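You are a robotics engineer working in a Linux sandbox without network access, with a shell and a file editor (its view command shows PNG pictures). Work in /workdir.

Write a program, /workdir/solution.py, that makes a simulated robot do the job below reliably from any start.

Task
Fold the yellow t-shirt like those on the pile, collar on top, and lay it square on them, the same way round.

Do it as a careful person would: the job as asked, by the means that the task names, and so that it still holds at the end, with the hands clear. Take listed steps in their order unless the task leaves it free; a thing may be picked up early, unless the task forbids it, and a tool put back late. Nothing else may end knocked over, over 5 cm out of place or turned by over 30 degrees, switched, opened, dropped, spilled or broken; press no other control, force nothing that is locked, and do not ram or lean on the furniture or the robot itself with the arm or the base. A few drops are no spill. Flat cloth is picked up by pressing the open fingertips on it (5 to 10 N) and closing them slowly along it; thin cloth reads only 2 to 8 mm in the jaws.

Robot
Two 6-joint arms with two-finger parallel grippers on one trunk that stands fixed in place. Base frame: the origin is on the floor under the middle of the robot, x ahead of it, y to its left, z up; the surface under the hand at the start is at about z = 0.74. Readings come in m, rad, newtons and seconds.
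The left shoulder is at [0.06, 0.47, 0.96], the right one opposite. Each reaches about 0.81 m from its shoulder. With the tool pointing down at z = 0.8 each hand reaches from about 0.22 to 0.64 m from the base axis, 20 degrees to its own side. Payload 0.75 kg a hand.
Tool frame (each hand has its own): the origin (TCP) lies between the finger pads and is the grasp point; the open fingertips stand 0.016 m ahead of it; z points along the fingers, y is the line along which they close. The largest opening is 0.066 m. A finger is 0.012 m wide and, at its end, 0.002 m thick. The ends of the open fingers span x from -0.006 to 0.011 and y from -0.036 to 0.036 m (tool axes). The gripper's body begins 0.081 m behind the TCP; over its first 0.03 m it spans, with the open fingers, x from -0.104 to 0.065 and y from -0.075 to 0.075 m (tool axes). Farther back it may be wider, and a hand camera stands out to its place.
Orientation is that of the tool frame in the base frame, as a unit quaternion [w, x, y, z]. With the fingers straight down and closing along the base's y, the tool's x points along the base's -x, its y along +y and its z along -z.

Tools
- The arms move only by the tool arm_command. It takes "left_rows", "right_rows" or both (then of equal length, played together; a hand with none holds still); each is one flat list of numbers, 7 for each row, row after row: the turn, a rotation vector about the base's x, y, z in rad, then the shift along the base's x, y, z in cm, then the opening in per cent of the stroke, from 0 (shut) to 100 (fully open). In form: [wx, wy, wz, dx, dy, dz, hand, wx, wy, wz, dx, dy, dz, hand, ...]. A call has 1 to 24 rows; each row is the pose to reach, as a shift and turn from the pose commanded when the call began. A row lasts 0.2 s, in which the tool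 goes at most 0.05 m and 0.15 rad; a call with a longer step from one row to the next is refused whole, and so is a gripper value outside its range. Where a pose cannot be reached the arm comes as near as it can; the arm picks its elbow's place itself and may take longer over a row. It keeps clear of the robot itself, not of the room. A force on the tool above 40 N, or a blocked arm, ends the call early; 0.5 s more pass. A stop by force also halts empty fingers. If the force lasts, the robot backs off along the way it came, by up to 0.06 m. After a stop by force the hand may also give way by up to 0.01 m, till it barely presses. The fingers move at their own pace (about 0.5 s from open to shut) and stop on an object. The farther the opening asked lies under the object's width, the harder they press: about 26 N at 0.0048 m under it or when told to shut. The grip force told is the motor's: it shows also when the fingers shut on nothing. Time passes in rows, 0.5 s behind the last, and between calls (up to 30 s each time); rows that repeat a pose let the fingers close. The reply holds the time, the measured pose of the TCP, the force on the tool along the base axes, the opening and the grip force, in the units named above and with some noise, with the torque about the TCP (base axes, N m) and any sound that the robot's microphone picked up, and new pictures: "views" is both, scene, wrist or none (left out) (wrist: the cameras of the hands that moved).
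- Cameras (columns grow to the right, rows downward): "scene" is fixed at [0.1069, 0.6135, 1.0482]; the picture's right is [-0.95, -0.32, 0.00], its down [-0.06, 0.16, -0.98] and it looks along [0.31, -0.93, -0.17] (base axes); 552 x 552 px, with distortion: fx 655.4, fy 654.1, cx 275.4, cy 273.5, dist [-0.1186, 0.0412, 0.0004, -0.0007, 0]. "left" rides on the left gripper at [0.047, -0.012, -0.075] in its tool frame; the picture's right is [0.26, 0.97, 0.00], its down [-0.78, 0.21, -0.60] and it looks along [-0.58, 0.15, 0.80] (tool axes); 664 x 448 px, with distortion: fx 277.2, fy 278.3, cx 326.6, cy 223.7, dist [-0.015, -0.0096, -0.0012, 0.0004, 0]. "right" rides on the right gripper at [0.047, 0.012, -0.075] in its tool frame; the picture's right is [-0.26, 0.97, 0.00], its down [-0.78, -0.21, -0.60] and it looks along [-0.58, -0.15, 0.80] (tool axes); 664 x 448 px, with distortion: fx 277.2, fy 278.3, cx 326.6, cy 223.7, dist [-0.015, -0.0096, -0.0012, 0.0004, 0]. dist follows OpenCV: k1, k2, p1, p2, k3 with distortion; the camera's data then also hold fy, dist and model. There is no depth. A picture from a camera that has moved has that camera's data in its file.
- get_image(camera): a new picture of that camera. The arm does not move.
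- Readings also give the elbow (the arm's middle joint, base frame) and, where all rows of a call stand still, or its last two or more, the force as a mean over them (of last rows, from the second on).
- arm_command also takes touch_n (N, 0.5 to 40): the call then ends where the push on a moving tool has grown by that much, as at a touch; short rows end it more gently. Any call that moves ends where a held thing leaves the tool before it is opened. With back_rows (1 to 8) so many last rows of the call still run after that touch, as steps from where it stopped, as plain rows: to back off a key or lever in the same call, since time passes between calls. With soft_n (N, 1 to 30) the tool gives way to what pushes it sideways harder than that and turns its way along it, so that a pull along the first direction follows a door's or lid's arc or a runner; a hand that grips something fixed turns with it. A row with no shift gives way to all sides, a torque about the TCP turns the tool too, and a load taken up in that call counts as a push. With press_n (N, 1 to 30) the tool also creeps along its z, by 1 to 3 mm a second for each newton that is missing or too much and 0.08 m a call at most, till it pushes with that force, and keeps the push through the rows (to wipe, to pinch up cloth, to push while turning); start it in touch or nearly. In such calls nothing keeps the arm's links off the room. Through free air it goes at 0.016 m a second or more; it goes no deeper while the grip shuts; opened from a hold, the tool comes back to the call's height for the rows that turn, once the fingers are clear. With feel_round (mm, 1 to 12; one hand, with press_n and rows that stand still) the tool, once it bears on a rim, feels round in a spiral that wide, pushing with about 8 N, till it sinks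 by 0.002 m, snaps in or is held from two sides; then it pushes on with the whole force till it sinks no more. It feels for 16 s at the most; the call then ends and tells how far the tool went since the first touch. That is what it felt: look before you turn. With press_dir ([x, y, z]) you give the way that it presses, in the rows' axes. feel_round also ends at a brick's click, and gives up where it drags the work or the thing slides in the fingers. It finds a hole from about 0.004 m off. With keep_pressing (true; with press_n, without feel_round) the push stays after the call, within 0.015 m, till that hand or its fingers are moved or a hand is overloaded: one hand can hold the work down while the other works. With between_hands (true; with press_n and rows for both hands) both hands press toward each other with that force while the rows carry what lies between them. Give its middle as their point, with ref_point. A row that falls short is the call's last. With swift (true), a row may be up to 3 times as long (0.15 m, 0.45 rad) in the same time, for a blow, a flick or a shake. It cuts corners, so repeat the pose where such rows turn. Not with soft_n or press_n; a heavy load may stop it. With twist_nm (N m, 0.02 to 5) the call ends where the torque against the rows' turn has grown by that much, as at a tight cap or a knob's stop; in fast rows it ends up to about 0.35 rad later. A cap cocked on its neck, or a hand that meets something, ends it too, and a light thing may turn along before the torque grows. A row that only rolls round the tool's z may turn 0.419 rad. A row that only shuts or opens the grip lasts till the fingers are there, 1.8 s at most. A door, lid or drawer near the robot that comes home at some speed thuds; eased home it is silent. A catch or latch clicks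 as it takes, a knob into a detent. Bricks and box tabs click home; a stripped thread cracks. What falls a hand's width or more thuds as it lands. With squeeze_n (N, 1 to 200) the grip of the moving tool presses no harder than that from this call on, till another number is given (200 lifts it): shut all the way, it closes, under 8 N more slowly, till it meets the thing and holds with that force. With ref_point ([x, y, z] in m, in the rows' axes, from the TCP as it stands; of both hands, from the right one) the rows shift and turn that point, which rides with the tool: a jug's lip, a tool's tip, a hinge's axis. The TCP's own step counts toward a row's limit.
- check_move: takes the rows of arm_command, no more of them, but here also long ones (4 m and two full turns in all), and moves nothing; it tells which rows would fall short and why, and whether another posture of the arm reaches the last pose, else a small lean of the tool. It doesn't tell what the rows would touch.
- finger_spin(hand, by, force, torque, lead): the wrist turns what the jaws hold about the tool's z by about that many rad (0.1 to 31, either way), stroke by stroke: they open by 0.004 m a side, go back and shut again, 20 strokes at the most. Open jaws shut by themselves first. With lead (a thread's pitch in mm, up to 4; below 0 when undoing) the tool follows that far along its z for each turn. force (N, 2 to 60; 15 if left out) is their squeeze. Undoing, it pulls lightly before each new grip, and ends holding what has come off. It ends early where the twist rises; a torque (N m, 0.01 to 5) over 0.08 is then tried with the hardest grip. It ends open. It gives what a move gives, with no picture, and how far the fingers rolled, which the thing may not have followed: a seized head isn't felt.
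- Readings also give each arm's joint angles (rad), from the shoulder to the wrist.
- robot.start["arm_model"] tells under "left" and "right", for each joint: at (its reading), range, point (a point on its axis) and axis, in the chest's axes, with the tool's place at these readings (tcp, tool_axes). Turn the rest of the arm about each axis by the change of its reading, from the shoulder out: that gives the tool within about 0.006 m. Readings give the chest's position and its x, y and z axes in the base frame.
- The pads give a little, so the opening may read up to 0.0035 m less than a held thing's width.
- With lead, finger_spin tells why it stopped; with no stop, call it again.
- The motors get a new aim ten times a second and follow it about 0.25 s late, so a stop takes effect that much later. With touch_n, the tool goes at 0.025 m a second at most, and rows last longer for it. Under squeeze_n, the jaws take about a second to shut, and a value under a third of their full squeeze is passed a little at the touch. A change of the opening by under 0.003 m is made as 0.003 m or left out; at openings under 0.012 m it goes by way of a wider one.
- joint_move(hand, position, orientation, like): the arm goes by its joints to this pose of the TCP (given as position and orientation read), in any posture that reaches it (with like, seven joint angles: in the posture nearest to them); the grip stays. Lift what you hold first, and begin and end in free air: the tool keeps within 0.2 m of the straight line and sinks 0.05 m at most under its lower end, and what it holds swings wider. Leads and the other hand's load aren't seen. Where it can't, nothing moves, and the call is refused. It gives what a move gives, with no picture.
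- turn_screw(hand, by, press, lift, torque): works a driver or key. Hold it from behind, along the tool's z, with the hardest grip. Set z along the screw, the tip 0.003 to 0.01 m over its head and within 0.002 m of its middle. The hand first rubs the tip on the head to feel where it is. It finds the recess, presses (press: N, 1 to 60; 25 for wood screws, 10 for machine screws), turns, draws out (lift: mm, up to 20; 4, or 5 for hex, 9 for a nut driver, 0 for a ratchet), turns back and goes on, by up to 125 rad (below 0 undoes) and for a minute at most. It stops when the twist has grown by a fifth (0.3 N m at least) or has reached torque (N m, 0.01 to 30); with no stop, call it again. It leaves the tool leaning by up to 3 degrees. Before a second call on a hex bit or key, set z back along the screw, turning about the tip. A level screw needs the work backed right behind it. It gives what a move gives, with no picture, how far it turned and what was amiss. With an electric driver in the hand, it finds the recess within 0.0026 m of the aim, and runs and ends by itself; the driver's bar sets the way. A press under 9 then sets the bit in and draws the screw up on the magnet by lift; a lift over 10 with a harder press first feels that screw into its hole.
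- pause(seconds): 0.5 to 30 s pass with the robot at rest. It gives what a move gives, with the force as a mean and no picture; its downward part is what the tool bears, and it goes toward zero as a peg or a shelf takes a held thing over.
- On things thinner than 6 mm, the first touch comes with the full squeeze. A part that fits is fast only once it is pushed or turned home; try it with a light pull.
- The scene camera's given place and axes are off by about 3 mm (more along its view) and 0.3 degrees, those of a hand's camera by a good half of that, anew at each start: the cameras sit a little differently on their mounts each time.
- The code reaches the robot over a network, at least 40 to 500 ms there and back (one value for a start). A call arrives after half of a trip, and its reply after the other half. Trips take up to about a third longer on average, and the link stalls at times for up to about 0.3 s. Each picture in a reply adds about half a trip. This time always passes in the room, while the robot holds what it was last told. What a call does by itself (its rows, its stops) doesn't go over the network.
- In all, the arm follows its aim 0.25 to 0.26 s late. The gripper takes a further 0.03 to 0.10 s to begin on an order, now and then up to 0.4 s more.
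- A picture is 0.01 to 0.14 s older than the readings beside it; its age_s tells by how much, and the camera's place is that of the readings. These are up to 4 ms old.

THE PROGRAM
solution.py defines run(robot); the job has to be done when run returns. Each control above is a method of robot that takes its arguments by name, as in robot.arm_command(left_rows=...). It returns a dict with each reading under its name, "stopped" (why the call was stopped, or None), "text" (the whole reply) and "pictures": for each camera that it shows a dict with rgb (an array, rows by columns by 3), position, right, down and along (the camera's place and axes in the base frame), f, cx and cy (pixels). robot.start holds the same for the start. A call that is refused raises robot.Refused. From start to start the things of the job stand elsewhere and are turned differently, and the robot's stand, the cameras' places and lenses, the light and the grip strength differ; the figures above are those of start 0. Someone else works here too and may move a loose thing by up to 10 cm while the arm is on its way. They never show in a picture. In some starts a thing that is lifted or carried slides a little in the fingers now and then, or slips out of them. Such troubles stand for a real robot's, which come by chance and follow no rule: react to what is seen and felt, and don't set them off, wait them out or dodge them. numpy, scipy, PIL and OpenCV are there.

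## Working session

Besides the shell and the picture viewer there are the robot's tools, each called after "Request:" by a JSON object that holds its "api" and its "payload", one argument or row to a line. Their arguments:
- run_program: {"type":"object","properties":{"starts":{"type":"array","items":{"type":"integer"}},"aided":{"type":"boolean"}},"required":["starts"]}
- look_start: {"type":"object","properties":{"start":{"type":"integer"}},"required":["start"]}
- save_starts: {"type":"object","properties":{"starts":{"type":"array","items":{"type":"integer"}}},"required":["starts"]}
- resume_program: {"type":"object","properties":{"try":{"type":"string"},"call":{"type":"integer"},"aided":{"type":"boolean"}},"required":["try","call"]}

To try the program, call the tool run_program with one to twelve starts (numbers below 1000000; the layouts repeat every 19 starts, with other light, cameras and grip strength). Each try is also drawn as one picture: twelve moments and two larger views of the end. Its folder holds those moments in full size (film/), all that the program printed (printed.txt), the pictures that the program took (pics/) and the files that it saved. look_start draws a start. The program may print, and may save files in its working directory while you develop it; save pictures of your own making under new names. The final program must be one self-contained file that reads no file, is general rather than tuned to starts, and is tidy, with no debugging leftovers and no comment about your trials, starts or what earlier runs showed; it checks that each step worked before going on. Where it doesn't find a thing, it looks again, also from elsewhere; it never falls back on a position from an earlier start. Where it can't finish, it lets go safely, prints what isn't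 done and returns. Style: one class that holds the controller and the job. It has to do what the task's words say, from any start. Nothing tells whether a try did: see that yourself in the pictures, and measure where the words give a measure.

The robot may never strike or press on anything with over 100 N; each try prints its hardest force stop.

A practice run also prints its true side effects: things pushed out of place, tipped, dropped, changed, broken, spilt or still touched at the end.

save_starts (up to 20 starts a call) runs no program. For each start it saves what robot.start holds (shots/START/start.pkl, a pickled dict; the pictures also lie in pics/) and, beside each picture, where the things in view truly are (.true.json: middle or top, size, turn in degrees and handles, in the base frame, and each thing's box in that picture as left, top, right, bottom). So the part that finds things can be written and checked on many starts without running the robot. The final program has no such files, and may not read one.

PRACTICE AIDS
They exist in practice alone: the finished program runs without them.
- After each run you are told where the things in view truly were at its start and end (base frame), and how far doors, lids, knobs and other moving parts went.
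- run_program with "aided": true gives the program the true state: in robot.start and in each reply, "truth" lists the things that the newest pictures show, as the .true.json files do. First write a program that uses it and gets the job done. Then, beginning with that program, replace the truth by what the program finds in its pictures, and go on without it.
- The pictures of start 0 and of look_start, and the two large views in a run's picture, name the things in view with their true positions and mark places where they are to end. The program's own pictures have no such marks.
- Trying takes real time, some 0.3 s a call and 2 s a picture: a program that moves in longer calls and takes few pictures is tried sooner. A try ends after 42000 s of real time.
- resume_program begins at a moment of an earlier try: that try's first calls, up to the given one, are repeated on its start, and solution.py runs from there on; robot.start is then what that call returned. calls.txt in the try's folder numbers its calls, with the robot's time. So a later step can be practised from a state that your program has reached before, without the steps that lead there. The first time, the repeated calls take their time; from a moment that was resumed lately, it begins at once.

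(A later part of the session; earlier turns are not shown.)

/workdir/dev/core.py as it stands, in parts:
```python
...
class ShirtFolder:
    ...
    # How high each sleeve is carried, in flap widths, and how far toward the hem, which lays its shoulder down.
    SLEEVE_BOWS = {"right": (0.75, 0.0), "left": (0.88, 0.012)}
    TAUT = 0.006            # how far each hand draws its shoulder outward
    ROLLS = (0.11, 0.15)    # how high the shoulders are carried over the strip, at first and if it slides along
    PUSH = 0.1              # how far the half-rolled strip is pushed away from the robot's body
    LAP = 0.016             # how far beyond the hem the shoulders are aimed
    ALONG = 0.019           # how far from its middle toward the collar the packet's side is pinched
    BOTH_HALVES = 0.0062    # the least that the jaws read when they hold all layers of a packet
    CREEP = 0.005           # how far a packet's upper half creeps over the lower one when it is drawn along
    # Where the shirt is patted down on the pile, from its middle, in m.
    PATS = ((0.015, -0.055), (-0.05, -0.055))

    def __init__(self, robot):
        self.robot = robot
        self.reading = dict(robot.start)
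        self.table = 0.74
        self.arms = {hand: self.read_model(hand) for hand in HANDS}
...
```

```bash
cd /workdir && sed -n 700,1076p solution.py
```

```text
    # ------------------------------------------------------------------ the job

    def achieve(self, act, fault):
        """Acts till a new look finds no fault. After a mishap the hands let go before they look."""
        for attempt in range(self.TRIES):
            self.wary = attempt == 0
            try:
                act()
            except Trouble as mishap:
                print(f"Looking again: {mishap}.")
                self.withdraw()
            found = fault()
            if not found:
                return
        raise Trouble(found)

    def find_shirt_and_pile(self):
        views = [self.take(hand) for hand in HANDS]
        for offset in self.OFFSETS:
            views += self.look("near", offset) + self.look("pile", offset) + self.look("table", offset)
            frame, shape, cover = self.rough_frame(views[-2:])
            if cover > 0.6 and self.calibrate(views, frame, shape) > 0.85:
                self.cloth = self.filled(to_table(self.frame, self.outline(self.shape)))
                self.yellow = self.cloth
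                return self.find_pile(views[-4:-2])
            views, self.errors = [], {hand: np.zeros(12) for hand in HANDS}
        raise Trouble("no flat T-shirt is to be seen")

    def slide_flat_shirt(self):
        """Draws the flat shirt, by the end that leads, to where both hands reach its corners."""
        length = self.shape[self.NECK, 0]
        shifts = [to_table(self.FLAT_PLACE, (u, 0)) - to_table(self.frame, (u, 0)) for u in (0, length)]
        by_collar = shifts[0][0] > 0 if abs(shifts[0][0]) > 0.015 else abs(shifts[1][1]) > abs(shifts[0][1])
        along, across = (0.78 if by_collar else 0.22) * length, 0.78 * self.shape[self.HEM, 1]
        spots = {hand: (along, SIDE[hand] * across) for hand in HANDS}
        starts = {hand: to_table(self.frame, spot) for hand, spot in spots.items()}
        ends = {hand: to_table(self.FLAT_PLACE, spot) for hand, spot in spots.items()}
        turned = {hand: self.pose(hand, 1.1 * ends[hand] - 0.1 * starts[hand], 0.0, down(0), 0)[1] for hand in HANDS}
        self.hover({hand: [self.pose(hand, starts[hand], 0.07, turned[hand], 0)] for hand in HANDS}, 0.003)
        self.settle({hand: [self.pose(hand, starts[hand], 0.012, turned[hand], 0)] for hand in HANDS}, step=0.03)
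        self.press({hand: [STAY] for hand in HANDS}, 4, rows=4)
        self.press({hand: [(self.aim[hand][0] + np.r_[1.1 * (ends[hand] - starts[hand]), 0], None, None)]
                    for hand in HANDS}, 4, rows=5, hold=1)
        self.let_go({hand: [(0, 0, 0.03, 0), (-0.03, 0.03 * SIDE[hand], 0.09, 50)] for hand in HANDS})

    def flat_shirt_fault(self):
        views = self.survey()
        guess = self.centred(self.shape, self.cells(self.cloth).mean(0), self.frame[2])
        self.frame, share = self.fit_frame(views, guess)
        if share < 0.7:
            self.frame, share = self.fit_frame(views, self.rough_frame(views, self.shape)[0])
        if share < 0.5:
            raise Trouble("the shirt no longer lies flat")
        return None if self.in_flat_place() else "the flat shirt won't slide into the hands' reach"

    def in_flat_place(self):
        return np.all(np.abs(self.frame - self.FLAT_PLACE) < [0.02, 0.035, 7])

    def side_spots(self, near):
        """Where a side is taken, in the shirt's frame: the near hand at the cuff, the far hand at the hem's corner."""
        side = SIDE[near]
        low, high = self.shape[[self.CUFF_LOW, self.CUFF_HIGH]] * [1, side]
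        slant = bearing(high - low)
        along, across = self.CORNER_BITE
        return {near: (low + high) / 2 - self.CUFF_BITE * heading(slant + 90 * side),
                OTHER[near]: np.array([along, side * (self.shape[self.HEM, 1] - across)])}, slant

    def still_out(self, near):
        """The hands whose parts of this side lie unfolded."""
        points = self.cloth_points()
        return [hand for hand, spot in self.side_spots(near)[0].items()
                if np.sum(np.linalg.norm(points - spot, axis=1) < 0.01) * self.CELL ** 2 > 0.00015]

    def fold_side(self, near, lines):
        """Folds in the near hand's side. lines: how far from the middle, at the hem and at the sleeve."""
        far, side, angle, hands = OTHER[near], SIDE[near], self.frame[2], self.still_out(near)
        if not hands:
            return
        spots, slant = self.side_spots(near)
        cuff, corner = to_table(self.frame, [spots[near], spots[far]])
        yaw, diagonal = angle + 55 * side, angle + 145 * side
        grips = {near: self.grip(cuff, angle + slant + 90 * side, self.level(near, cuff, angle + slant), 60),
                 far: self.grip(corner, diagonal, self.level(far, corner + 0.019 * heading(diagonal), yaw), 58)}
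        approach = {near: self.pose(near, cuff, 0.14, down(angle + slant), 60),
                    far: self.pose(far, to_table(self.frame, (0.045, 0.05 * side)), 0.14, down(yaw), 60)}
        self.move({hand: [approach[hand]] for hand in hands})
        self.pinch({hand: grips[hand] for hand in hands}, 0.003)

        def bow(hand, line, rise, back, end_height, over, turned):
            flap, start = abs(spots[hand][1]) - line - 0.003, self.tips(hand)
            way = (2 * flap + over) * heading(angle - 90 * side) - back * heading(angle)
            return [self.pose(hand, start + part * way, 0.002 + rise * flap * np.sin(np.pi * part) + end_height * part,
                              turned(part), 0) for part in np.linspace(0, 1, 7)[1:]]

        first, last = turn_between(down(yaw), grips[far].rotation), turn_between(np.eye(3), tilt(28, angle + 90 * side))
        bows = {near: (lines[1], *self.SLEEVE_BOWS[near], 0.03, -0.008,
                       lambda part: down(angle + slant * (1 - 2 * part))),
                far: (lines[0], 0.9, 0.0, 0.022, 0.001,
                      lambda part: turn(first + part * (last - first)) @ down(yaw - side * part * 82))}
        self.carry({hand: bow(hand, *bows[hand]) for hand in hands}, step=0.028)
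        self.settle({hand: [STAY] for hand in hands})
        sweeps = {near: [(0, 0, 0.002, 35), (-0.002, -0.004, 0.004, 45), (-0.012, -0.025, 0.01, 45),
                         (-0.02, -0.025, 0.04, 45), (-0.05, -0.01, 0.11, 60)],
                  far: [(0, 0, 0.002, 25), (0, -0.004, 0.004, 40), (-0.006, -0.018, 0.01, 40),
                        (-0.006, -0.022, 0.04, 40), (0.02, -0.08, 0.1, 60)]}
        self.let_go({hand: np.array(sweeps[hand]) * [1, side, 1, 1] for hand in hands})

    def side_fault(self, near):
        """Looks at the side just folded; the frame follows the part of the outline that still lies flat."""
        views = self.survey()
        if near == "right" or self.still_out(near):
            self.frame = self.fit_frame(views, self.frame, SIDE["left"])[0]
        if self.still_out(near):
            return f"the shirt's {near} side won't fold in"
        if np.percentile(self.cloth_points()[:, 1] * SIDE[near], 99) > self.pile.width / 2 + 0.06:
            raise Trouble(f"the shirt's {near} side lies crumpled")
        return None

    def fold_sides(self):
        """The folds are aimed a little wide, because each flap draws the shirt along."""
        lines = self.pile.width / 2 + np.array(self.WIDE)

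        def first_side():
            if len(self.still_out("right")) == 2 and not self.in_flat_place():
                self.achieve(self.slide_flat_shirt, self.flat_shirt_fault)
            self.fold_side("right", lines)

        self.achieve(first_side, lambda: self.side_fault("right"))
        points = self.cloth_points()
        creases = np.array([-self.span(points, 0, part * self.shape[self.NECK, 0])[0] for part in (0.09, 0.72)])
        second = lines - [0.003, 0.001] + np.clip((lines - 0.013 - creases) / 2, -0.005, 0.005)
        self.achieve(lambda: self.fold_side("left", second), lambda: self.side_fault("left"))
        self.measure_folded()

    def measure_folded(self):
        self.folded = self.measure(self.cloth, self.frame[2])
        self.frame = self.folded.frame

    def draw_strip(self):
        """Draws the strip, by the end that leads, to where the hands reach its shoulders."""
        goal = np.array([self.COLLAR_X - self.folded.length / 2, 0.0, 0.0])
        spot = (np.sign(goal[0] - self.frame[0]) * (self.folded.length / 2 - 0.12), 0)
        start, end = to_table(self.frame, spot), to_table(goal, spot)
        self.shove([(start, 0), (start + [1.06, 1.0] * (end - start), -self.frame[2] / 2)], self.frame[2], 0.004)

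    def strip_fault(self):
        self.survey()
        self.measure_folded()
        return None if self.strip_in_place() else "the strip won't slide into the hands' reach"

    def strip_in_place(self):
        collar = np.r_[to_table(self.frame, (self.folded.length / 2, 0)), self.frame[2]]
        return np.all(np.abs(collar - [self.COLLAR_X, 0, 0]) < [0.014, 0.025, 8])

    def push_strip(self):
        """The shut fingers press the half-rolled strip on the table and slide it outward."""
        shift = np.r_[self.PUSH * heading(self.frame[2]), 0]
        self.settle({hand: [STAY] for hand in HANDS})
        self.press({hand: [STAY] for hand in HANDS}, 3, rows=4)
        self.press({hand: [(self.aim[hand][0] + shift, None, None)] for hand in HANDS}, 3, rows=5, hold=1)
        for hand in HANDS:
            self.resync(hand)

    def find_hem(self):
        """The middle of the hem in the strip's frame, from the hands' newest pictures; None if it lies beyond them."""
        cloth, seen = self.cloth_map([self.take(hand) for hand in HANDS], 0.004)
        pieces = self.patches(cloth)
        if not pieces:
            return None
        points, bare = (to_frame(self.frame, self.cells(area)) for area in (self.filled(pieces[0]), seen))
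        hem, border = (np.median([self.span(some, 1, v)[0] for v in np.linspace(-0.05, 0.05, 5)])
                       for some in (points, bare))
        return np.array([hem, self.span(points, 0, hem + 0.03).mean()]) if hem > border + 0.01 else None

    def fold_collar(self):
        """Both hands take the shoulders and roll the strip over onto the hem, low, so that the sleeves stay in."""
        if not self.strip_in_place():
            self.achieve(self.draw_strip, self.strip_fault)
        angle, points, length = self.frame[2], self.cloth_points(), self.folded.length
        (bite, inset), first_slant, last_slant = self.SHOULDER_BITE, 30, -15
        right, left = self.span(points, 0, length / 2 - 0.035)
        spread, opening = (left - right) / 2 - inset, 100 * (bite + 0.018) / self.STROKE
        grips, spots = {}, {}

        def turned(hand, slant, aside, ahead):
            outward = angle + SIDE[hand] * slant
            return tilt(ahead, outward) @ tilt(aside, outward - 90 * SIDE[hand]) @ down(outward + 90 * SIDE[hand])

        for hand, side in SIDE.items():
            v = (left + right) / 2 + side * spread
            spots[hand] = np.array([self.span(points, 1, v + 0.008 * side)[1] - bite, v])
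            anchor, outward = to_table(self.frame, spots[hand]), angle + side * first_slant
            aside = next((lean for lean in range(32, 42) if self.reaches(
                hand, anchor + 0.02 * heading(outward), 0.0, turned(hand, first_slant, lean, -5))), 42)
            grips[hand] = self.grip(anchor, outward, turned(hand, first_slant, aside, -5), opening)
        self.move({hand: [self.pose(hand, to_table(self.frame, spots[hand] + [-0.06, 0.07 * SIDE[hand]]), 0.15,
                                    grip.rotation, 70)] for hand, grip in grips.items()})
        self.pinch(grips, 0.01)

        def follow(steps, **options):
            """steps: the middle between the hands, their height, and how they are slanted and leaned."""
            self.carry({hand: [self.pose(hand, to_table(self.frame, (u, v + side * (spread + self.TAUT))), height,
                                         turned(hand, slant, 32, ahead), 0) for u, v, height, slant, ahead in steps]
                        for hand, side in SIDE.items()}, step=0.032, **options)

        start, middle = np.mean(list(spots.values()), axis=0)
        rest, pushed = 0.17 - length / 2, self.PUSH - length / 2
        for height in self.ROLLS:
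            follow([(start - 0.008, middle, 0.035, first_slant, 0), (start - 0.05, middle, height + 0.01, 15, 5),
                    (start - 0.02 - height, middle, height, 0, 10), (rest + 0.02, 0, height, 0, 10),
                    (rest, 0, 0.022, 0, 10)])
            self.push_strip()
            follow([(rest + self.PUSH - 0.005, 0, 0.07, 0, 10), (pushed + 0.1, 0, height, 0, 10)],
                   hold=1, views="wrist")
            hem = self.find_hem()
            if hem is not None and hem[0] > pushed - 0.045:
                break
            follow([(start - 0.05, middle, height, 15, 5), (start, middle, 0.03, first_slant, 0)])
        else:
            raise Trouble("the strip slides along instead of rolling over")
        end, across = hem + [bite - self.LAP, -self.CREEP]
        follow([(end + 0.025, across, height - 0.005, last_slant, 10), (end, across, 0.032, last_slant, 10)])
        self.settle({hand: [STAY] for hand in HANDS})
        back, out = 0.015 * heading(-last_slant)
        sweep = np.array([(0, 0, 0.002, 35), (-0.3 * back, 0.3 * out, 0.004, 45), (-back, out, 0.012, 45),
                          (-back, out + 0.012, 0.04, 45), (0.04, 0.1, 0.1, 60)])
        self.let_go({hand: sweep * [1, side, 1, 1] for hand, side in SIDE.items()})

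    def collar_fault(self):
        """Looks whether the strip has become a packet; its frame then points to the collar."""
        views = self.survey(packet=True)
        self.measure_folded()
        share = self.folded.length / self.shape[self.NECK, 0]
        if share > 0.85:
            self.strip_fault()
            return "the shoulders won't fold down"
        if abs(share - 0.5) > 0.12 or abs(self.folded.width - self.pile.width) > 0.07:
            raise Trouble("the shirt has folded up askew")
        self.frame = self.frame + [0, 0, 180]
        self.find_pile(views)
        return None

    def stage(self):
        """The place beside the pile from which the packet is lifted."""
        x, y = to_table(self.pile.frame, (0, (self.pile.width + self.folded.width) / 2 + 0.07))
        return np.array([max(x, self.PACKET_X), y + 0.3 * max(self.PACKET_X - x, 0)])

    def turn_packet(self):
        """Turns the packet the pile's way round and slides it beside the pile. The cloth lags behind the fingers."""
        if self.stage()[1] < self.pile.frame[1] + self.pile.width:
            raise Trouble("the pile is in the way to its left side")
        by = wrap(self.pile.frame[2] - self.frame[2] + 50) - 50
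        by += np.clip(by / 5, -10, 10)
        pivot = np.array([0.41, max(-0.06, self.pile.frame[1] + 0.3)])
        turning = [(pivot, by * part / 6) for part in (1, 3, 5)] if abs(by) > 30 else []
        start, self.frame = self.frame[:2], np.r_[self.stage(), self.pile.frame[2]]
        self.shove([(start, 0), *turning, (self.frame[:2], by)], -by / 2, 0.011)
        self.cloth = self.filled(to_table(self.frame, self.folded.outline))

    def packet_fault(self):
        """Looks whether the packet lies beside the pile, and the same way round."""
        views = self.survey(packet=True)
        self.measure_folded()
        self.find_pile(views)
        own = self.pattern(views[1], self.frame, 0.02)
        model = self.pattern(self.pile.view, self.pile.frame, self.pile.height)
        if np.corrcoef(own[::-1], model)[0, 1] > max(np.corrcoef(own, model)[0, 1], 0.1) + 0.4:
            self.frame = self.frame + [0, 0, 180]
        if np.linalg.norm(self.frame[:2] - self.stage()) > 0.045 or abs(wrap(self.frame[2] - self.pile.frame[2])) > 16:
            return "the packet won't turn the pile's way round"
        return None

    def lift_side(self):
        """Pinches the packet's right side and lifts it a little. Gives how much of its width the fingers have taken.

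        If only the upper half has come, that is put back, and the next pinch will be deeper."""
        hand, angle = "right", self.frame[2]
        bite = self.bites.pop(0)
        edge = np.median([self.span(self.cloth_points(), 0, u)[0] for u in np.linspace(-0.05, 0.07, 7)])
        anchor = to_table(self.frame, (self.ALONG, edge + bite))
        self.move({hand: [self.pose(hand, anchor, 0.16, down(angle), 100)]})
        leaned = tilt(6, angle + 90) @ self.level(hand, anchor, angle)
        self.pinch({hand: self.grip(anchor, angle - 90, leaned, 100, spare=0.003, scoop=16)}, 0.03, force=9)
        place = self.tips(hand) + 0.015 * heading(self.pile.frame[2] - 90)
        self.carry({hand: [self.pose(hand, place, 0.05, down(self.pile.frame[2]), 0)]}, step=0.025)
        if self.bites and not self.holds(hand, self.BOTH_HALVES):
            self.carry({hand: [self.pose(hand, place, 0.025, down(angle), 0)]}, step=0.025)
            self.release_side()
            raise Trouble("the fingers have only the packet's upper half")
        return bite

    def release_side(self):
        """Opens the right hand and brushes the pinched fold outward."""
        self.settle({"right": [STAY]})
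        self.let_go({"right": [(0, 0, 0.001, 35), (0, -0.005, 0.002, 45), (0, -0.02, 0.008, 45), (0, -0.02, 0.04, 45),
                               (0, 0, 0.14, 100)]})

    def lay_on_pile(self):
        """Draws the packet by its right side up onto the pile.

        The hand stays high till the trailing edge is on top, so that the pile isn't dragged along."""
        hand, pile = "right", self.pile
        trail = self.folded.width - self.lift_side() + 0.01
        u, v = to_frame(pile.frame, self.tips(hand))
        goal, left, low, high = self.ALONG, self.folded.width / 2, pile.height + 0.025, pile.height + 0.09

        def across(height):
            """Where the hand is at this height when the trailing edge lies at the pile's left edge."""
            return left - np.sqrt(trail ** 2 - (height - low) ** 2) + 0.022 * (height - low) / (high - low)

        way = [((u + goal) / 2, v - 0.03, 0.75 * high), (goal, left + 0.02, high)]
        way += [(goal, across(height), height) for height in np.linspace(high, low, 3)]
        self.carry({hand: [self.pose(hand, to_table(pile.frame, (u, v)), height, down(pile.frame[2]), 0)
                           for u, v, height in way]}, step=0.025)
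        self.frame = pile.frame
        self.release_side()

    def laying_fault(self):
        view = self.look("pile")[1]
        beside = self.cloth_map([view], 0.011)[0] & self.cloth & ~self.widened(self.pile.area, 0.04)
        if beside.sum() > 0.5 * self.cloth.sum():
            self.frame = self.folded.frame
            self.packet_fault()
            return "the packet won't come up onto the pile"
        self.fit = self.place_on_pile(view)
        return None

    def nudge(self):
        """Pushes the shirt toward the pile's middle, and some way beyond, since its layers give."""
        shift, by = -self.fit[:2], -self.fit[2]
        beyond = 0.02 * shift / max(np.linalg.norm(shift), 0.02)
        self.wary = False
        start, end = to_table(self.pile.frame, [-shift, beyond])
        self.shove([(start, 0), (end, by + np.clip(by, -8, 8))], self.pile.frame[2] - by, self.pile.height + 0.018)

    def square_fault(self):
        self.fit = self.place_on_pile(self.look("pile")[1])
        return None if np.all(np.abs(self.fit) < [0.021, 0.021, 11]) else "the shirt won't slide square onto the pile"

    def pat(self, spot):
        def over(height):
            place = to_table(self.pile.frame, self.fit[:2] + spot)
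            return {"right": [self.pose("right", place, self.pile.height + height, down(self.pile.frame[2]), 60)]}

        self.move(over(0.085))
        self.settle(over(0.022), step=0.025)
        self.press({"right": [STAY]}, 3, rows=4)
        self.settle(over(0.085), step=0.03)

    def tidy_up(self):
        """Pats down the side that the lift has arched, and sets the shirt square if it isn't."""
        for spot in self.PATS:
            self.pat(spot)
        if self.square_fault():
            self.achieve(self.nudge, self.square_fault)

    def run(self):
        steps = [("finding the shirt and the pile", self.find_shirt_and_pile),
                 ("drawing the shirt into reach", lambda: self.achieve(self.slide_flat_shirt, self.flat_shirt_fault)),
                 ("folding in the sides", self.fold_sides),
                 ("folding the collar end over", lambda: self.achieve(self.fold_collar, self.collar_fault)),
                 ("turning it the pile's way round", lambda: self.achieve(self.turn_packet, self.packet_fault)),
                 ("laying it on the pile", lambda: self.achieve(self.lay_on_pile, self.laying_fault)),
                 ("smoothing and squaring it", self.tidy_up)]
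        for number, (_, step) in enumerate(steps):
            try:
                step()
            except (Trouble, self.robot.Refused) as trouble:
                print(f"Not done, because {trouble}: {', '.join(name for name, _ in steps[number:])}.")
                with suppress(Trouble, self.robot.Refused):
                    self.withdraw()
                return
        print("The shirt lies folded on the pile.")


def run(robot):
    ShirtFolder(robot).run()
```

```bash
cd /workdir && OMP_NUM_THREADS=1 python3 dev/judge.py '043_*'; ls runs/043_start164; ls dev | head -100
```

```text
162 pile u -110..110 v  -92.. 92 size 220 x 183 | end u -103..116 v -110.. 94 size 220 x 204
163 pile u -109..109 v  -91.. 91 size 218 x 181 | end u -103..110 v  -98.. 96 size 213 x 194
164 pile u -111..111 v  -92.. 92 size 221 x 184 | end u -105..115 v -116.. 94 size 221 x 211
165 pile u -110..110 v  -92.. 92 size 220 x 183 | end u -115..107 v -100..102 size 222 x 201
166 pile u -107..107 v  -89.. 90 size 214 x 179 | end u -103..106 v  -96..101 size 210 x 197
167 pile u -109..109 v  -90.. 90 size 218 x 180 | end u -107..109 v -101..102 size 216 x 202
168 pile u -111..111 v  -92.. 93 size 221 x 186 | end u -105..113 v -100.. 93 size 219 x 193
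169 pile u -108..108 v  -91.. 91 size 216 x 181 | end u -104..109 v -104.. 89 size 213 x 193
170 pile u -106..106 v  -90.. 91 size 212 x 180 | end u -103..108 v -105.. 95 size 211 x 200
171 pile u -109..109 v  -91.. 91 size 218 x 181 | end u -104..110 v -107.. 96 size 214 x 203
172 pile u -108..108 v  -92.. 92 size 216 x 183 | end u -103..113 v -110.. 95 size 216 x 205
173 pile u -109..109 v  -92.. 92 size 218 x 183 | end u -101..113 v -103..100 size 214 x 203
calls.txt
film
film.png
pics
printed.txt
solution.py
base.py
bench.py
build.sh
cal.pkl
cal.py
cal2.py
cal3.pkl
cal3.py
cal4.pkl
cal4.py
cal_view.py
cmp.py
core.py
core_013.py
core_014.py
core_015.py
core_016.py
core_017.py
core_020.py
core_021.py
core_022.py
core_023.py
core_024.py
core_025.py
core_026.py
core_027.py
core_035.py
core_038.py
core_043.py
e1.py
e2.py
e3.py
e4.py
e5.py
e6.py
e7.py
e8.py
fingers.py
judge.py
kin.py
lib.py
m_left.png
m_right.png
m_scene.png
margin.py
mock.py
mock.sh
mock2.py
mont.py
o.png
o1.py
over.py
s.png
s1.png
s2.png
s3.png
score.py
seg1.py
sheet.py
stack.py
stages.py
t1.py
t10.py
t11.py
t12.py
t13.py
t14.py
t15.py
t16.py
t17.py
t18.py
t19.py
t2.py
t20.py
t3.py
t4.py
t5.py
t6.py
t7.py
t8.py
t9.py
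viewsearch.py
vs2.py
vs3.py
wrap.py
zoom.py
```

```bash
cd /workdir && sed -i 's/^    CREEP = 0.005 /    CREEP = 0.008 /' dev/core.py && cp dev/core.py solution.py && cp dev/core.py dev/core_044.py && diff dev/core_043.py solution.py; python3 -c "import ast;ast.parse(open('solution.py').read())"
```

```text
121c121
<     CREEP = 0.005           # how far a packet's upper half creeps over the lower one when it is drawn along
---
>     CREEP = 0.008           # how far a packet's upper half creeps over the lower one when it is drawn along
```

Request:
{"api": "run_program", "payload": {
  "starts": [174,175,176,177,178,179,180,181,182,183,184,185]
}}

```text
start 174: the program ran to its end; ended at 178 s after 74 calls; force stops 0; side effects: none; picture: runs/044_start174/film.png
truly, at the start (base frame, m): yellow t-shirt middle [0.428, -0.022, 0.742], its own corners (two of the hem, then the upper outer ends) [[0.197, -0.189, 0.742], [0.197, 0.144, 0.742], [0.543, 0.23, 0.743], [0.543, -0.274, 0.743]], the middle of its top edge [0.631, -0.022, 0.742], 100% lying open; folded yellow t-shirt middle [0.39, -0.423, 0.771], turned -99.0 degrees; folded yellow t-shirt middle [0.398, -0.438, 0.75], turned -101.0 degrees
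truly, at the end (base frame, m): yellow t-shirt middle [0.385, -0.418, 0.793], its own corners (two of the hem, then the upper outer ends) [[0.482, -0.386, 0.791], [0.447, -0.485, 0.797], [0.413, -0.4, 0.786], [0.422, -0.454, 0.794]], the middle of its top edge [0.491, -0.449, 0.783], 28% lying open
The shirt lies folded on the pile.

start 175: the program ran to its end; ended at 174 s after 73 calls; force stops 0; side effects: none; picture: runs/044_start175/film.png
truly, at the start (base frame, m): yellow t-shirt middle [0.428, -0.022, 0.742], its own corners (two of the hem, then the upper outer ends) [[0.197, -0.189, 0.742], [0.197, 0.144, 0.742], [0.543, 0.23, 0.743], [0.543, -0.274, 0.743]], the middle of its top edge [0.631, -0.022, 0.742], 100% lying open; folded yellow t-shirt middle [0.354, -0.459, 0.771], turned -87.0 degrees; folded yellow t-shirt middle [0.366, -0.465, 0.75], turned -90.0 degrees
truly, at the end (base frame, m): yellow t-shirt middle [0.347, -0.459, 0.793], its own corners (two of the hem, then the upper outer ends) [[0.426, -0.407, 0.791], [0.431, -0.484, 0.796], [0.359, -0.461, 0.786], [0.393, -0.491, 0.797]], the middle of its top edge [0.455, -0.457, 0.783], 28% lying open
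The shirt lies folded on the pile.

start 176: the program ran to its end; ended at 167 s after 74 calls; force stops 0; side effects: none; picture: runs/044_start176/film.png
truly, at the start (base frame, m): yellow t-shirt middle [0.428, -0.022, 0.742], its own corners (two of the hem, then the upper outer ends) [[0.197, -0.189, 0.742], [0.197, 0.144, 0.742], [0.543, 0.23, 0.743], [0.543, -0.274, 0.743]], the middle of its top edge [0.631, -0.022, 0.742], 100% lying open; folded yellow t-shirt middle [0.359, -0.391, 0.771], turned -101.0 degrees; folded yellow t-shirt middle [0.367, -0.404, 0.75], turned -104.0 degrees
truly, at the end (base frame, m): yellow t-shirt middle [0.356, -0.39, 0.794], its own corners (two of the hem, then the upper outer ends) [[0.439, -0.383, 0.796], [0.403, -0.496, 0.793], [0.39, -0.36, 0.791], [0.392, -0.438, 0.795]], the middle of its top edge [0.456, -0.419, 0.783], 27% lying open
The shirt lies folded on the pile.

start 177: the program ran to its end; ended at 185 s after 74 calls; force stops 0; side effects: none; picture: runs/044_start177/film.png
truly, at the start (base frame, m): yellow t-shirt middle [0.428, -0.022, 0.742], its own corners (two of the hem, then the upper outer ends) [[0.197, -0.189, 0.742], [0.197, 0.144, 0.742], [0.543, 0.23, 0.743], [0.543, -0.274, 0.743]], the middle of its top edge [0.631, -0.022, 0.742], 100% lying open; folded yellow t-shirt middle [0.411, -0.396, 0.771], turned -87.0 degrees; folded yellow t-shirt middle [0.423, -0.402, 0.75], turned -90.0 degrees
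truly, at the end (base frame, m): yellow t-shirt middle [0.405, -0.4, 0.795], its own corners (two of the hem, then the upper outer ends) [[0.495, -0.376, 0.789], [0.476, -0.426, 0.793], [0.401, -0.383, 0.787], [0.445, -0.447, 0.802]], the middle of its top edge [0.508, -0.399, 0.784], 26% lying open
The shirt lies folded on the pile.

start 178: the program ran to its end; ended at 167 s after 74 calls; force stops 0; side effects: none; picture: runs/044_start178/film.png
truly, at the start (base frame, m): yellow t-shirt middle [0.428, -0.022, 0.742], its own corners (two of the hem, then the upper outer ends) [[0.197, -0.189, 0.742], [0.197, 0.144, 0.742], [0.543, 0.23, 0.743], [0.543, -0.274, 0.743]], the middle of its top edge [0.631, -0.022, 0.742], 100% lying open; folded yellow t-shirt middle [0.338, -0.36, 0.771], turned -90.0 degrees; folded yellow t-shirt middle [0.349, -0.369, 0.75], turned -93.0 degrees
truly, at the end (base frame, m): yellow t-shirt middle [0.336, -0.355, 0.793], its own corners (two of the hem, then the upper outer ends) [[0.425, -0.315, 0.791], [0.414, -0.389, 0.795], [0.375, -0.33, 0.787], [0.375, -0.399, 0.797]], the middle of its top edge [0.44, -0.372, 0.783], 27% lying open; folded yellow t-shirt middle [0.338, -0.36, 0.771], turned -90.0 degrees
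The shirt lies folded on the pile.

start 179: the program ran to its end; ended at 173 s after 74 calls; force stops 0; side effects: none; picture: runs/044_start179/film.png
truly, at the start (base frame, m): yellow t-shirt middle [0.428, -0.022, 0.742], its own corners (two of the hem, then the upper outer ends) [[0.197, -0.189, 0.742], [0.197, 0.144, 0.742], [0.543, 0.23, 0.743], [0.543, -0.274, 0.743]], the middle of its top edge [0.631, -0.022, 0.742], 100% lying open; folded yellow t-shirt middle [0.345, -0.434, 0.771], turned -113.0 degrees; folded yellow t-shirt middle [0.35, -0.44, 0.75], turned -116.0 degrees
truly, at the end (base frame, m): yellow t-shirt middle [0.337, -0.436, 0.794], its own corners (two of the hem, then the upper outer ends) [[0.438, -0.433, 0.789], [0.376, -0.517, 0.802], [0.37, -0.415, 0.789], [0.366, -0.48, 0.791]], the middle of its top edge [0.438, -0.478, 0.783], 27% lying open
The shirt lies folded on the pile.

start 180: the program ran to its end; ended at 192 s after 73 calls; force stops 0; side effects: none; picture: runs/044_start180/film.png
truly, at the start (base frame, m): yellow t-shirt middle [0.428, -0.022, 0.742], its own corners (two of the hem, then the upper outer ends) [[0.197, -0.189, 0.742], [0.197, 0.144, 0.742], [0.543, 0.23, 0.743], [0.543, -0.274, 0.743]], the middle of its top edge [0.631, -0.022, 0.742], 100% lying open; folded yellow t-shirt middle [0.42, -0.429, 0.771], turned -78.0 degrees; folded yellow t-shirt middle [0.433, -0.428, 0.75], turned -81.0 degrees
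truly, at the end (base frame, m): yellow t-shirt middle [0.416, -0.432, 0.793], its own corners (two of the hem, then the upper outer ends) [[0.498, -0.369, 0.791], [0.507, -0.477, 0.799], [0.444, -0.397, 0.787], [0.459, -0.464, 0.793]], the middle of its top edge [0.521, -0.412, 0.784], 28% lying open
The shirt lies folded on the pile.

start 181: the program ran to its end; ended at 184 s after 73 calls; force stops 0; side effects: none; picture: runs/044_start181/film.png
truly, at the start (base frame, m): yellow t-shirt middle [0.428, -0.022, 0.742], its own corners (two of the hem, then the upper outer ends) [[0.197, -0.189, 0.742], [0.197, 0.144, 0.742], [0.543, 0.23, 0.743], [0.543, -0.274, 0.743]], the middle of its top edge [0.631, -0.022, 0.742], 100% lying open; folded yellow t-shirt middle [0.378, -0.439, 0.771], turned -67.0 degrees; folded yellow t-shirt middle [0.391, -0.442, 0.75], turned -70.0 degrees
truly, at the end (base frame, m): yellow t-shirt middle [0.375, -0.439, 0.794], its own corners (two of the hem, then the upper outer ends) [[0.442, -0.369, 0.793], [0.453, -0.443, 0.8], [0.39, -0.401, 0.787], [0.424, -0.462, 0.798]], the middle of its top edge [0.474, -0.413, 0.786], 27% lying open
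The shirt lies folded on the pile.

start 182: the program ran to its end; ended at 167 s after 74 calls; force stops 0; side effects: none; picture: runs/044_start182/film.png
truly, at the start (base frame, m): yellow t-shirt middle [0.428, -0.022, 0.742], its own corners (two of the hem, then the upper outer ends) [[0.197, -0.189, 0.742], [0.197, 0.144, 0.742], [0.543, 0.23, 0.743], [0.543, -0.274, 0.743]], the middle of its top edge [0.631, -0.022, 0.742], 100% lying open; folded yellow t-shirt middle [0.36, -0.429, 0.771], turned -96.0 degrees; folded yellow t-shirt middle [0.37, -0.443, 0.75], turned -98.0 degrees
truly, at the end (base frame, m): yellow t-shirt middle [0.355, -0.43, 0.794], its own corners (two of the hem, then the upper outer ends) [[0.43, -0.399, 0.794], [0.427, -0.509, 0.794], [0.374, -0.397, 0.79], [0.397, -0.459, 0.79]], the middle of its top edge [0.456, -0.458, 0.783], 27% lying open
The shirt lies folded on the pile.

start 183: the program ran to its end; ended at 181 s after 74 calls; force stops 0; side effects: none; picture: runs/044_start183/film.png
truly, at the start (base frame, m): yellow t-shirt middle [0.428, -0.022, 0.742], its own corners (two of the hem, then the upper outer ends) [[0.197, -0.189, 0.742], [0.197, 0.144, 0.742], [0.543, 0.23, 0.743], [0.543, -0.274, 0.743]], the middle of its top edge [0.631, -0.022, 0.742], 100% lying open; folded yellow t-shirt middle [0.408, -0.432, 0.771], turned -93.0 degrees; folded yellow t-shirt middle [0.418, -0.443, 0.75], turned -95.0 degrees
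truly, at the end (base frame, m): yellow t-shirt middle [0.403, -0.435, 0.793], its own corners (two of the hem, then the upper outer ends) [[0.492, -0.404, 0.795], [0.47, -0.482, 0.79], [0.402, -0.43, 0.787], [0.438, -0.488, 0.799]], the middle of its top edge [0.51, -0.449, 0.783], 27% lying open
The shirt lies folded on the pile.

start 184: the program ran to its end; ended at 172 s after 73 calls; force stops 0; side effects: none; picture: runs/044_start184/film.png
truly, at the start (base frame, m): yellow t-shirt middle [0.428, -0.022, 0.742], its own corners (two of the hem, then the upper outer ends) [[0.197, -0.189, 0.742], [0.197, 0.144, 0.742], [0.543, 0.23, 0.743], [0.543, -0.274, 0.743]], the middle of its top edge [0.631, -0.022, 0.742], 100% lying open; folded yellow t-shirt middle [0.34, -0.441, 0.771], turned -66.0 degrees; folded yellow t-shirt middle [0.352, -0.445, 0.75], turned -68.0 degrees
truly, at the end (base frame, m): yellow t-shirt middle [0.334, -0.444, 0.794], its own corners (two of the hem, then the upper outer ends) [[0.4, -0.376, 0.79], [0.413, -0.446, 0.796], [0.354, -0.426, 0.786], [0.385, -0.449, 0.793]], the middle of its top edge [0.434, -0.411, 0.783], 27% lying open
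The shirt lies folded on the pile.

start 185: the program ran to its end; ended at 165 s after 73 calls; force stops 0; side effects: none; picture: runs/044_start185/film.png
truly, at the start (base frame, m): yellow t-shirt middle [0.428, -0.022, 0.742], its own corners (two of the hem, then the upper outer ends) [[0.197, -0.189, 0.742], [0.197, 0.144, 0.742], [0.543, 0.23, 0.743], [0.543, -0.274, 0.743]], the middle of its top edge [0.631, -0.022, 0.742], 100% lying open; folded yellow t-shirt middle [0.382, -0.425, 0.771], turned -73.0 degrees; folded yellow t-shirt middle [0.395, -0.425, 0.75], turned -75.0 degrees
truly, at the end (base frame, m): yellow t-shirt middle [0.38, -0.422, 0.793], its own corners (two of the hem, then the upper outer ends) [[0.45, -0.385, 0.794], [0.447, -0.446, 0.796], [0.408, -0.392, 0.792], [0.433, -0.452, 0.796]], the middle of its top edge [0.487, -0.413, 0.784], 28% lying open
The shirt lies folded on the pile.
```

```bash
cd /workdir && cmp solution.py dev/core_044.py && cmp solution.py runs/044_start185/solution.py && echo same; OMP_NUM_THREADS=1 python3 dev/judge.py '044_*'; tail -n 5 runs/044_*/printed.txt
```

```text
same
174 pile u -107..108 v  -91.. 91 size 215 x 181 | end u -103..108 v -101..102 size 211 x 202
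175 pile u -109..110 v  -91.. 91 size 219 x 181 | end u -109..110 v -101..103 size 219 x 203
176 pile u -109..109 v  -92.. 92 size 218 x 183 | end u -103..112 v -101.. 97 size 215 x 198
177 pile u -110..109 v  -92.. 92 size 219 x 184 | end u -104..109 v -101.. 94 size 213 x 195
178 pile u -112..112 v  -94.. 94 size 223 x 189 | end u -105..117 v -106..104 size 222 x 211
179 pile u -113..113 v  -91.. 92 size 225 x 182 | end u -106..114 v -107.. 98 size 221 x 205
180 pile u -108..109 v  -91.. 92 size 217 x 182 | end u -105..111 v -101.. 99 size 216 x 200
181 pile u -108..109 v  -92.. 92 size 217 x 183 | end u -103..105 v -102..100 size 208 x 201
182 pile u -111..111 v  -92.. 92 size 221 x 183 | end u -108..112 v -101.. 98 size 220 x 199
183 pile u -112..111 v  -92.. 92 size 222 x 184 | end u -106..114 v -107.. 96 size 221 x 203
184 pile u -110..110 v  -91.. 91 size 220 x 181 | end u -104..109 v -103..102 size 213 x 204
185 pile u -106..106 v  -90.. 90 size 212 x 180 | end u -101..112 v -104..105 size 212 x 210
==> runs/044_start174/printed.txt <==
The shirt lies folded on the pile.

==> runs/044_start175/printed.txt <==
The shirt lies folded on the pile.

==> runs/044_start176/printed.txt <==
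The shirt lies folded on the pile.

==> runs/044_start177/printed.txt <==
The shirt lies folded on the pile.

==> runs/044_start178/printed.txt <==
The shirt lies folded on the pile.

==> runs/044_start179/printed.txt <==
The shirt lies folded on the pile.

==> runs/044_start180/printed.txt <==
The shirt lies folded on the pile.

==> runs/044_start181/printed.txt <==
The shirt lies folded on the pile.

==> runs/044_start182/printed.txt <==
The shirt lies folded on the pile.

==> runs/044_start183/printed.txt <==
The shirt lies folded on the pile.

==> runs/044_start184/printed.txt <==
The shirt lies folded on the pile.

==> runs/044_start185/printed.txt <==
The shirt lies folded on the pile.
```

View /workdir/dev/s.png

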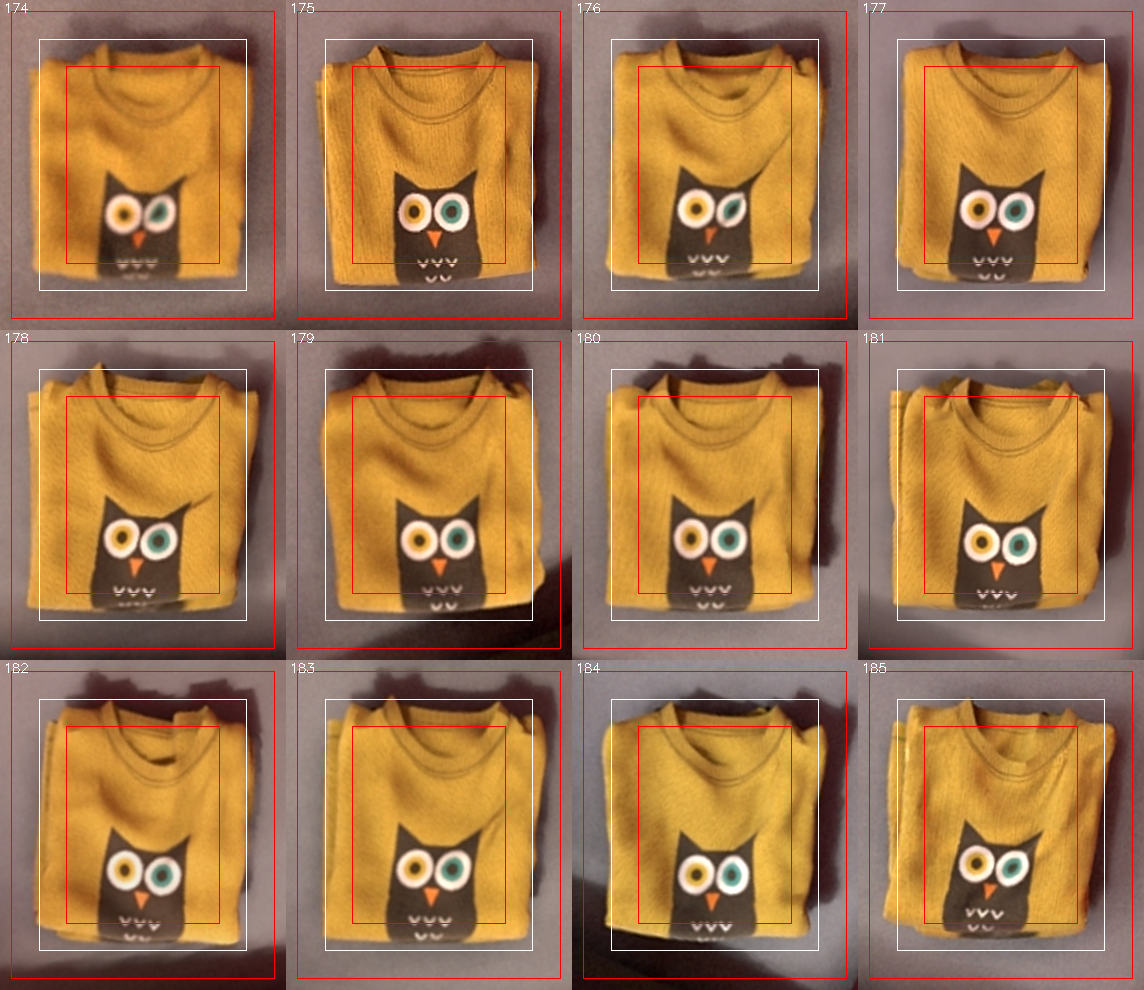

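```bash
cd /workdir && python3 - <<'E'
import numpy as np
# pile top (x, y, turn), shirt middle, middle of its top edge
D={174:((.39,-.423,-99),(.385,-.418),(.491,-.449)),175:((.354,-.459,-87),(.347,-.459),(.455,-.457)),
176:((.359,-.391,-101),(.356,-.39),(.456,-.419)),177:((.411,-.396,-87),(.405,-.4),(.508,-.399)),
178:((.338,-.36,-90),(.336,-.355),(.44,-.372)),179:((.345,-.434,-113),(.337,-.436),(.438,-.478)),
180:((.42,-.429,-78),(.416,-.432),(.521,-.412)),181:((.378,-.439,-67),(.375,-.439),(.474,-.413)),
182:((.36,-.429,-96),(.355,-.43),(.456,-.458)),183:((.408,-.432,-93),(.403,-.435),(.51,-.449)),
184:((.34,-.441,-66),(.334,-.444),(.434,-.411)),185:((.382,-.425,-73),(.38,-.422),(.487,-.413))}
vs=[]
for k,((x,y,a),m,c) in D.items():
    t=np.radians(a+90); R=np.array([[np.cos(t),np.sin(t)],[-np.sin(t),np.cos(t)]])
    mm,cc=(R@(np.array(p)-[x,y])*1000 for p in (m,c)); vs.append(cc[1])
    print(k,'middle',mm.round(),'collar',cc.round())
print('collar across: mean %.1f, worst %.1f'%(np.mean(vs),np.abs(vs).max()))
E
grep -il "slip\|left the tool\|thud\|stopp" runs/044_*/calls.txt; wc -l runs/044_*/calls.txt; head -c 600 runs/044_start178/calls.txt; echo; awk 'length>120' solution.py | wc -l; grep -n "open(\|pickle\|imwrite\|truth" solution.py
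```

```text
174 middle [-6.  4.] collar [104. -10.]
175 middle [-7.  0.] collar [101.  -3.]
176 middle [-3.  0.] collar [101.  -9.]
177 middle [-6. -4.] collar [97. -8.]
178 middle [-2.  5.] collar [102. -12.]
179 middle [-7. -5.] collar [103.  -4.]
180 middle [-5. -2.] collar [102.  -4.]
181 middle [-3.  1.] collar [ 99. -14.]
182 middle [-5. -2.] collar [ 99. -19.]
183 middle [-5. -3.] collar [103. -12.]
184 middle [-7. -0.] collar [ 98. -11.]
185 middle [-1.  3.] collar [104. -19.]
collar across: mean -10.4, worst 19.2
   74 runs/044_start174/calls.txt
   73 runs/044_start175/calls.txt
   74 runs/044_start176/calls.txt
   74 runs/044_start177/calls.txt
   74 runs/044_start178/calls.txt
   74 runs/044_start179/calls.txt
   73 runs/044_start180/calls.txt
   73 runs/044_start181/calls.txt
   74 runs/044_start182/calls.txt
   74 runs/044_start183/calls.txt
   73 runs/044_start184/calls.txt
   73 runs/044_start185/calls.txt
  883 total
1 2.3 s arm_command
2 6.6 s arm_command
3 9.7 s arm_command
4 19.7 s arm_command
5 20.9 s arm_command
6 22.3 s arm_command
7 24.1 s arm_command
8 25.7 s arm_command
9 29.2 s arm_command
10 32.5 s arm_command
11 34.2 s arm_command
12 35.4 s arm_command
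13 37.2 s arm_command
14 39.4 s arm_command
15 42.6 s arm_command
16 43.6 s arm_command
17 45.8 s arm_command
18 49.0 s arm_command
19 52.3 s arm_command
20 53.9 s arm_command
21 55.0 s arm_command
22 56.8 s arm_command
23 59.0 s arm_command
24 62.2 s arm_command
25 63.2 s arm_command
26 65.4 s arm_command
27 68.6 s arm_command
28 72.0 s arm_comm
0
```

View /workdir/runs/044_start178/film.png

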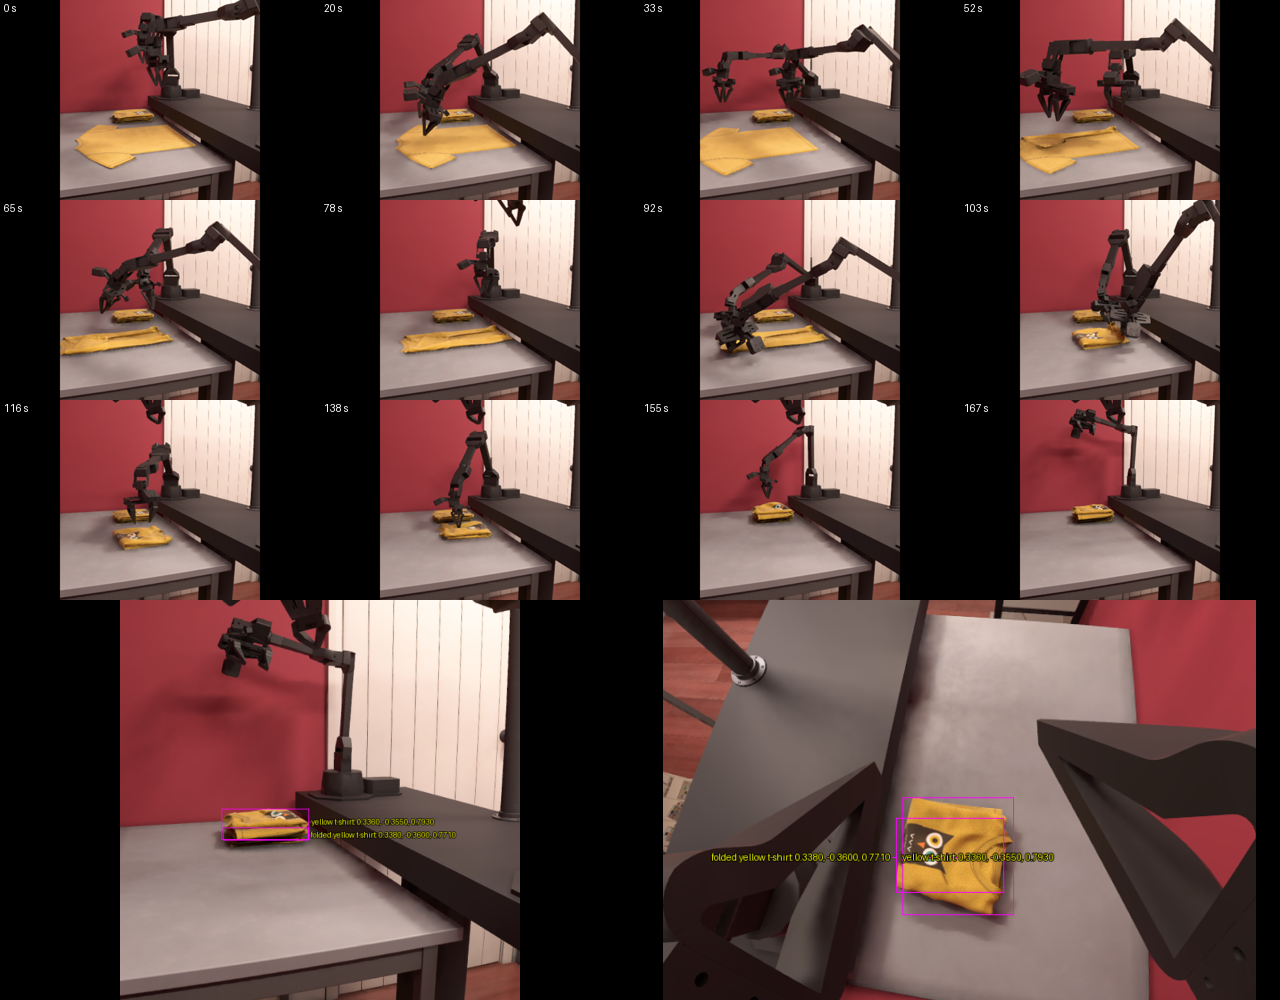

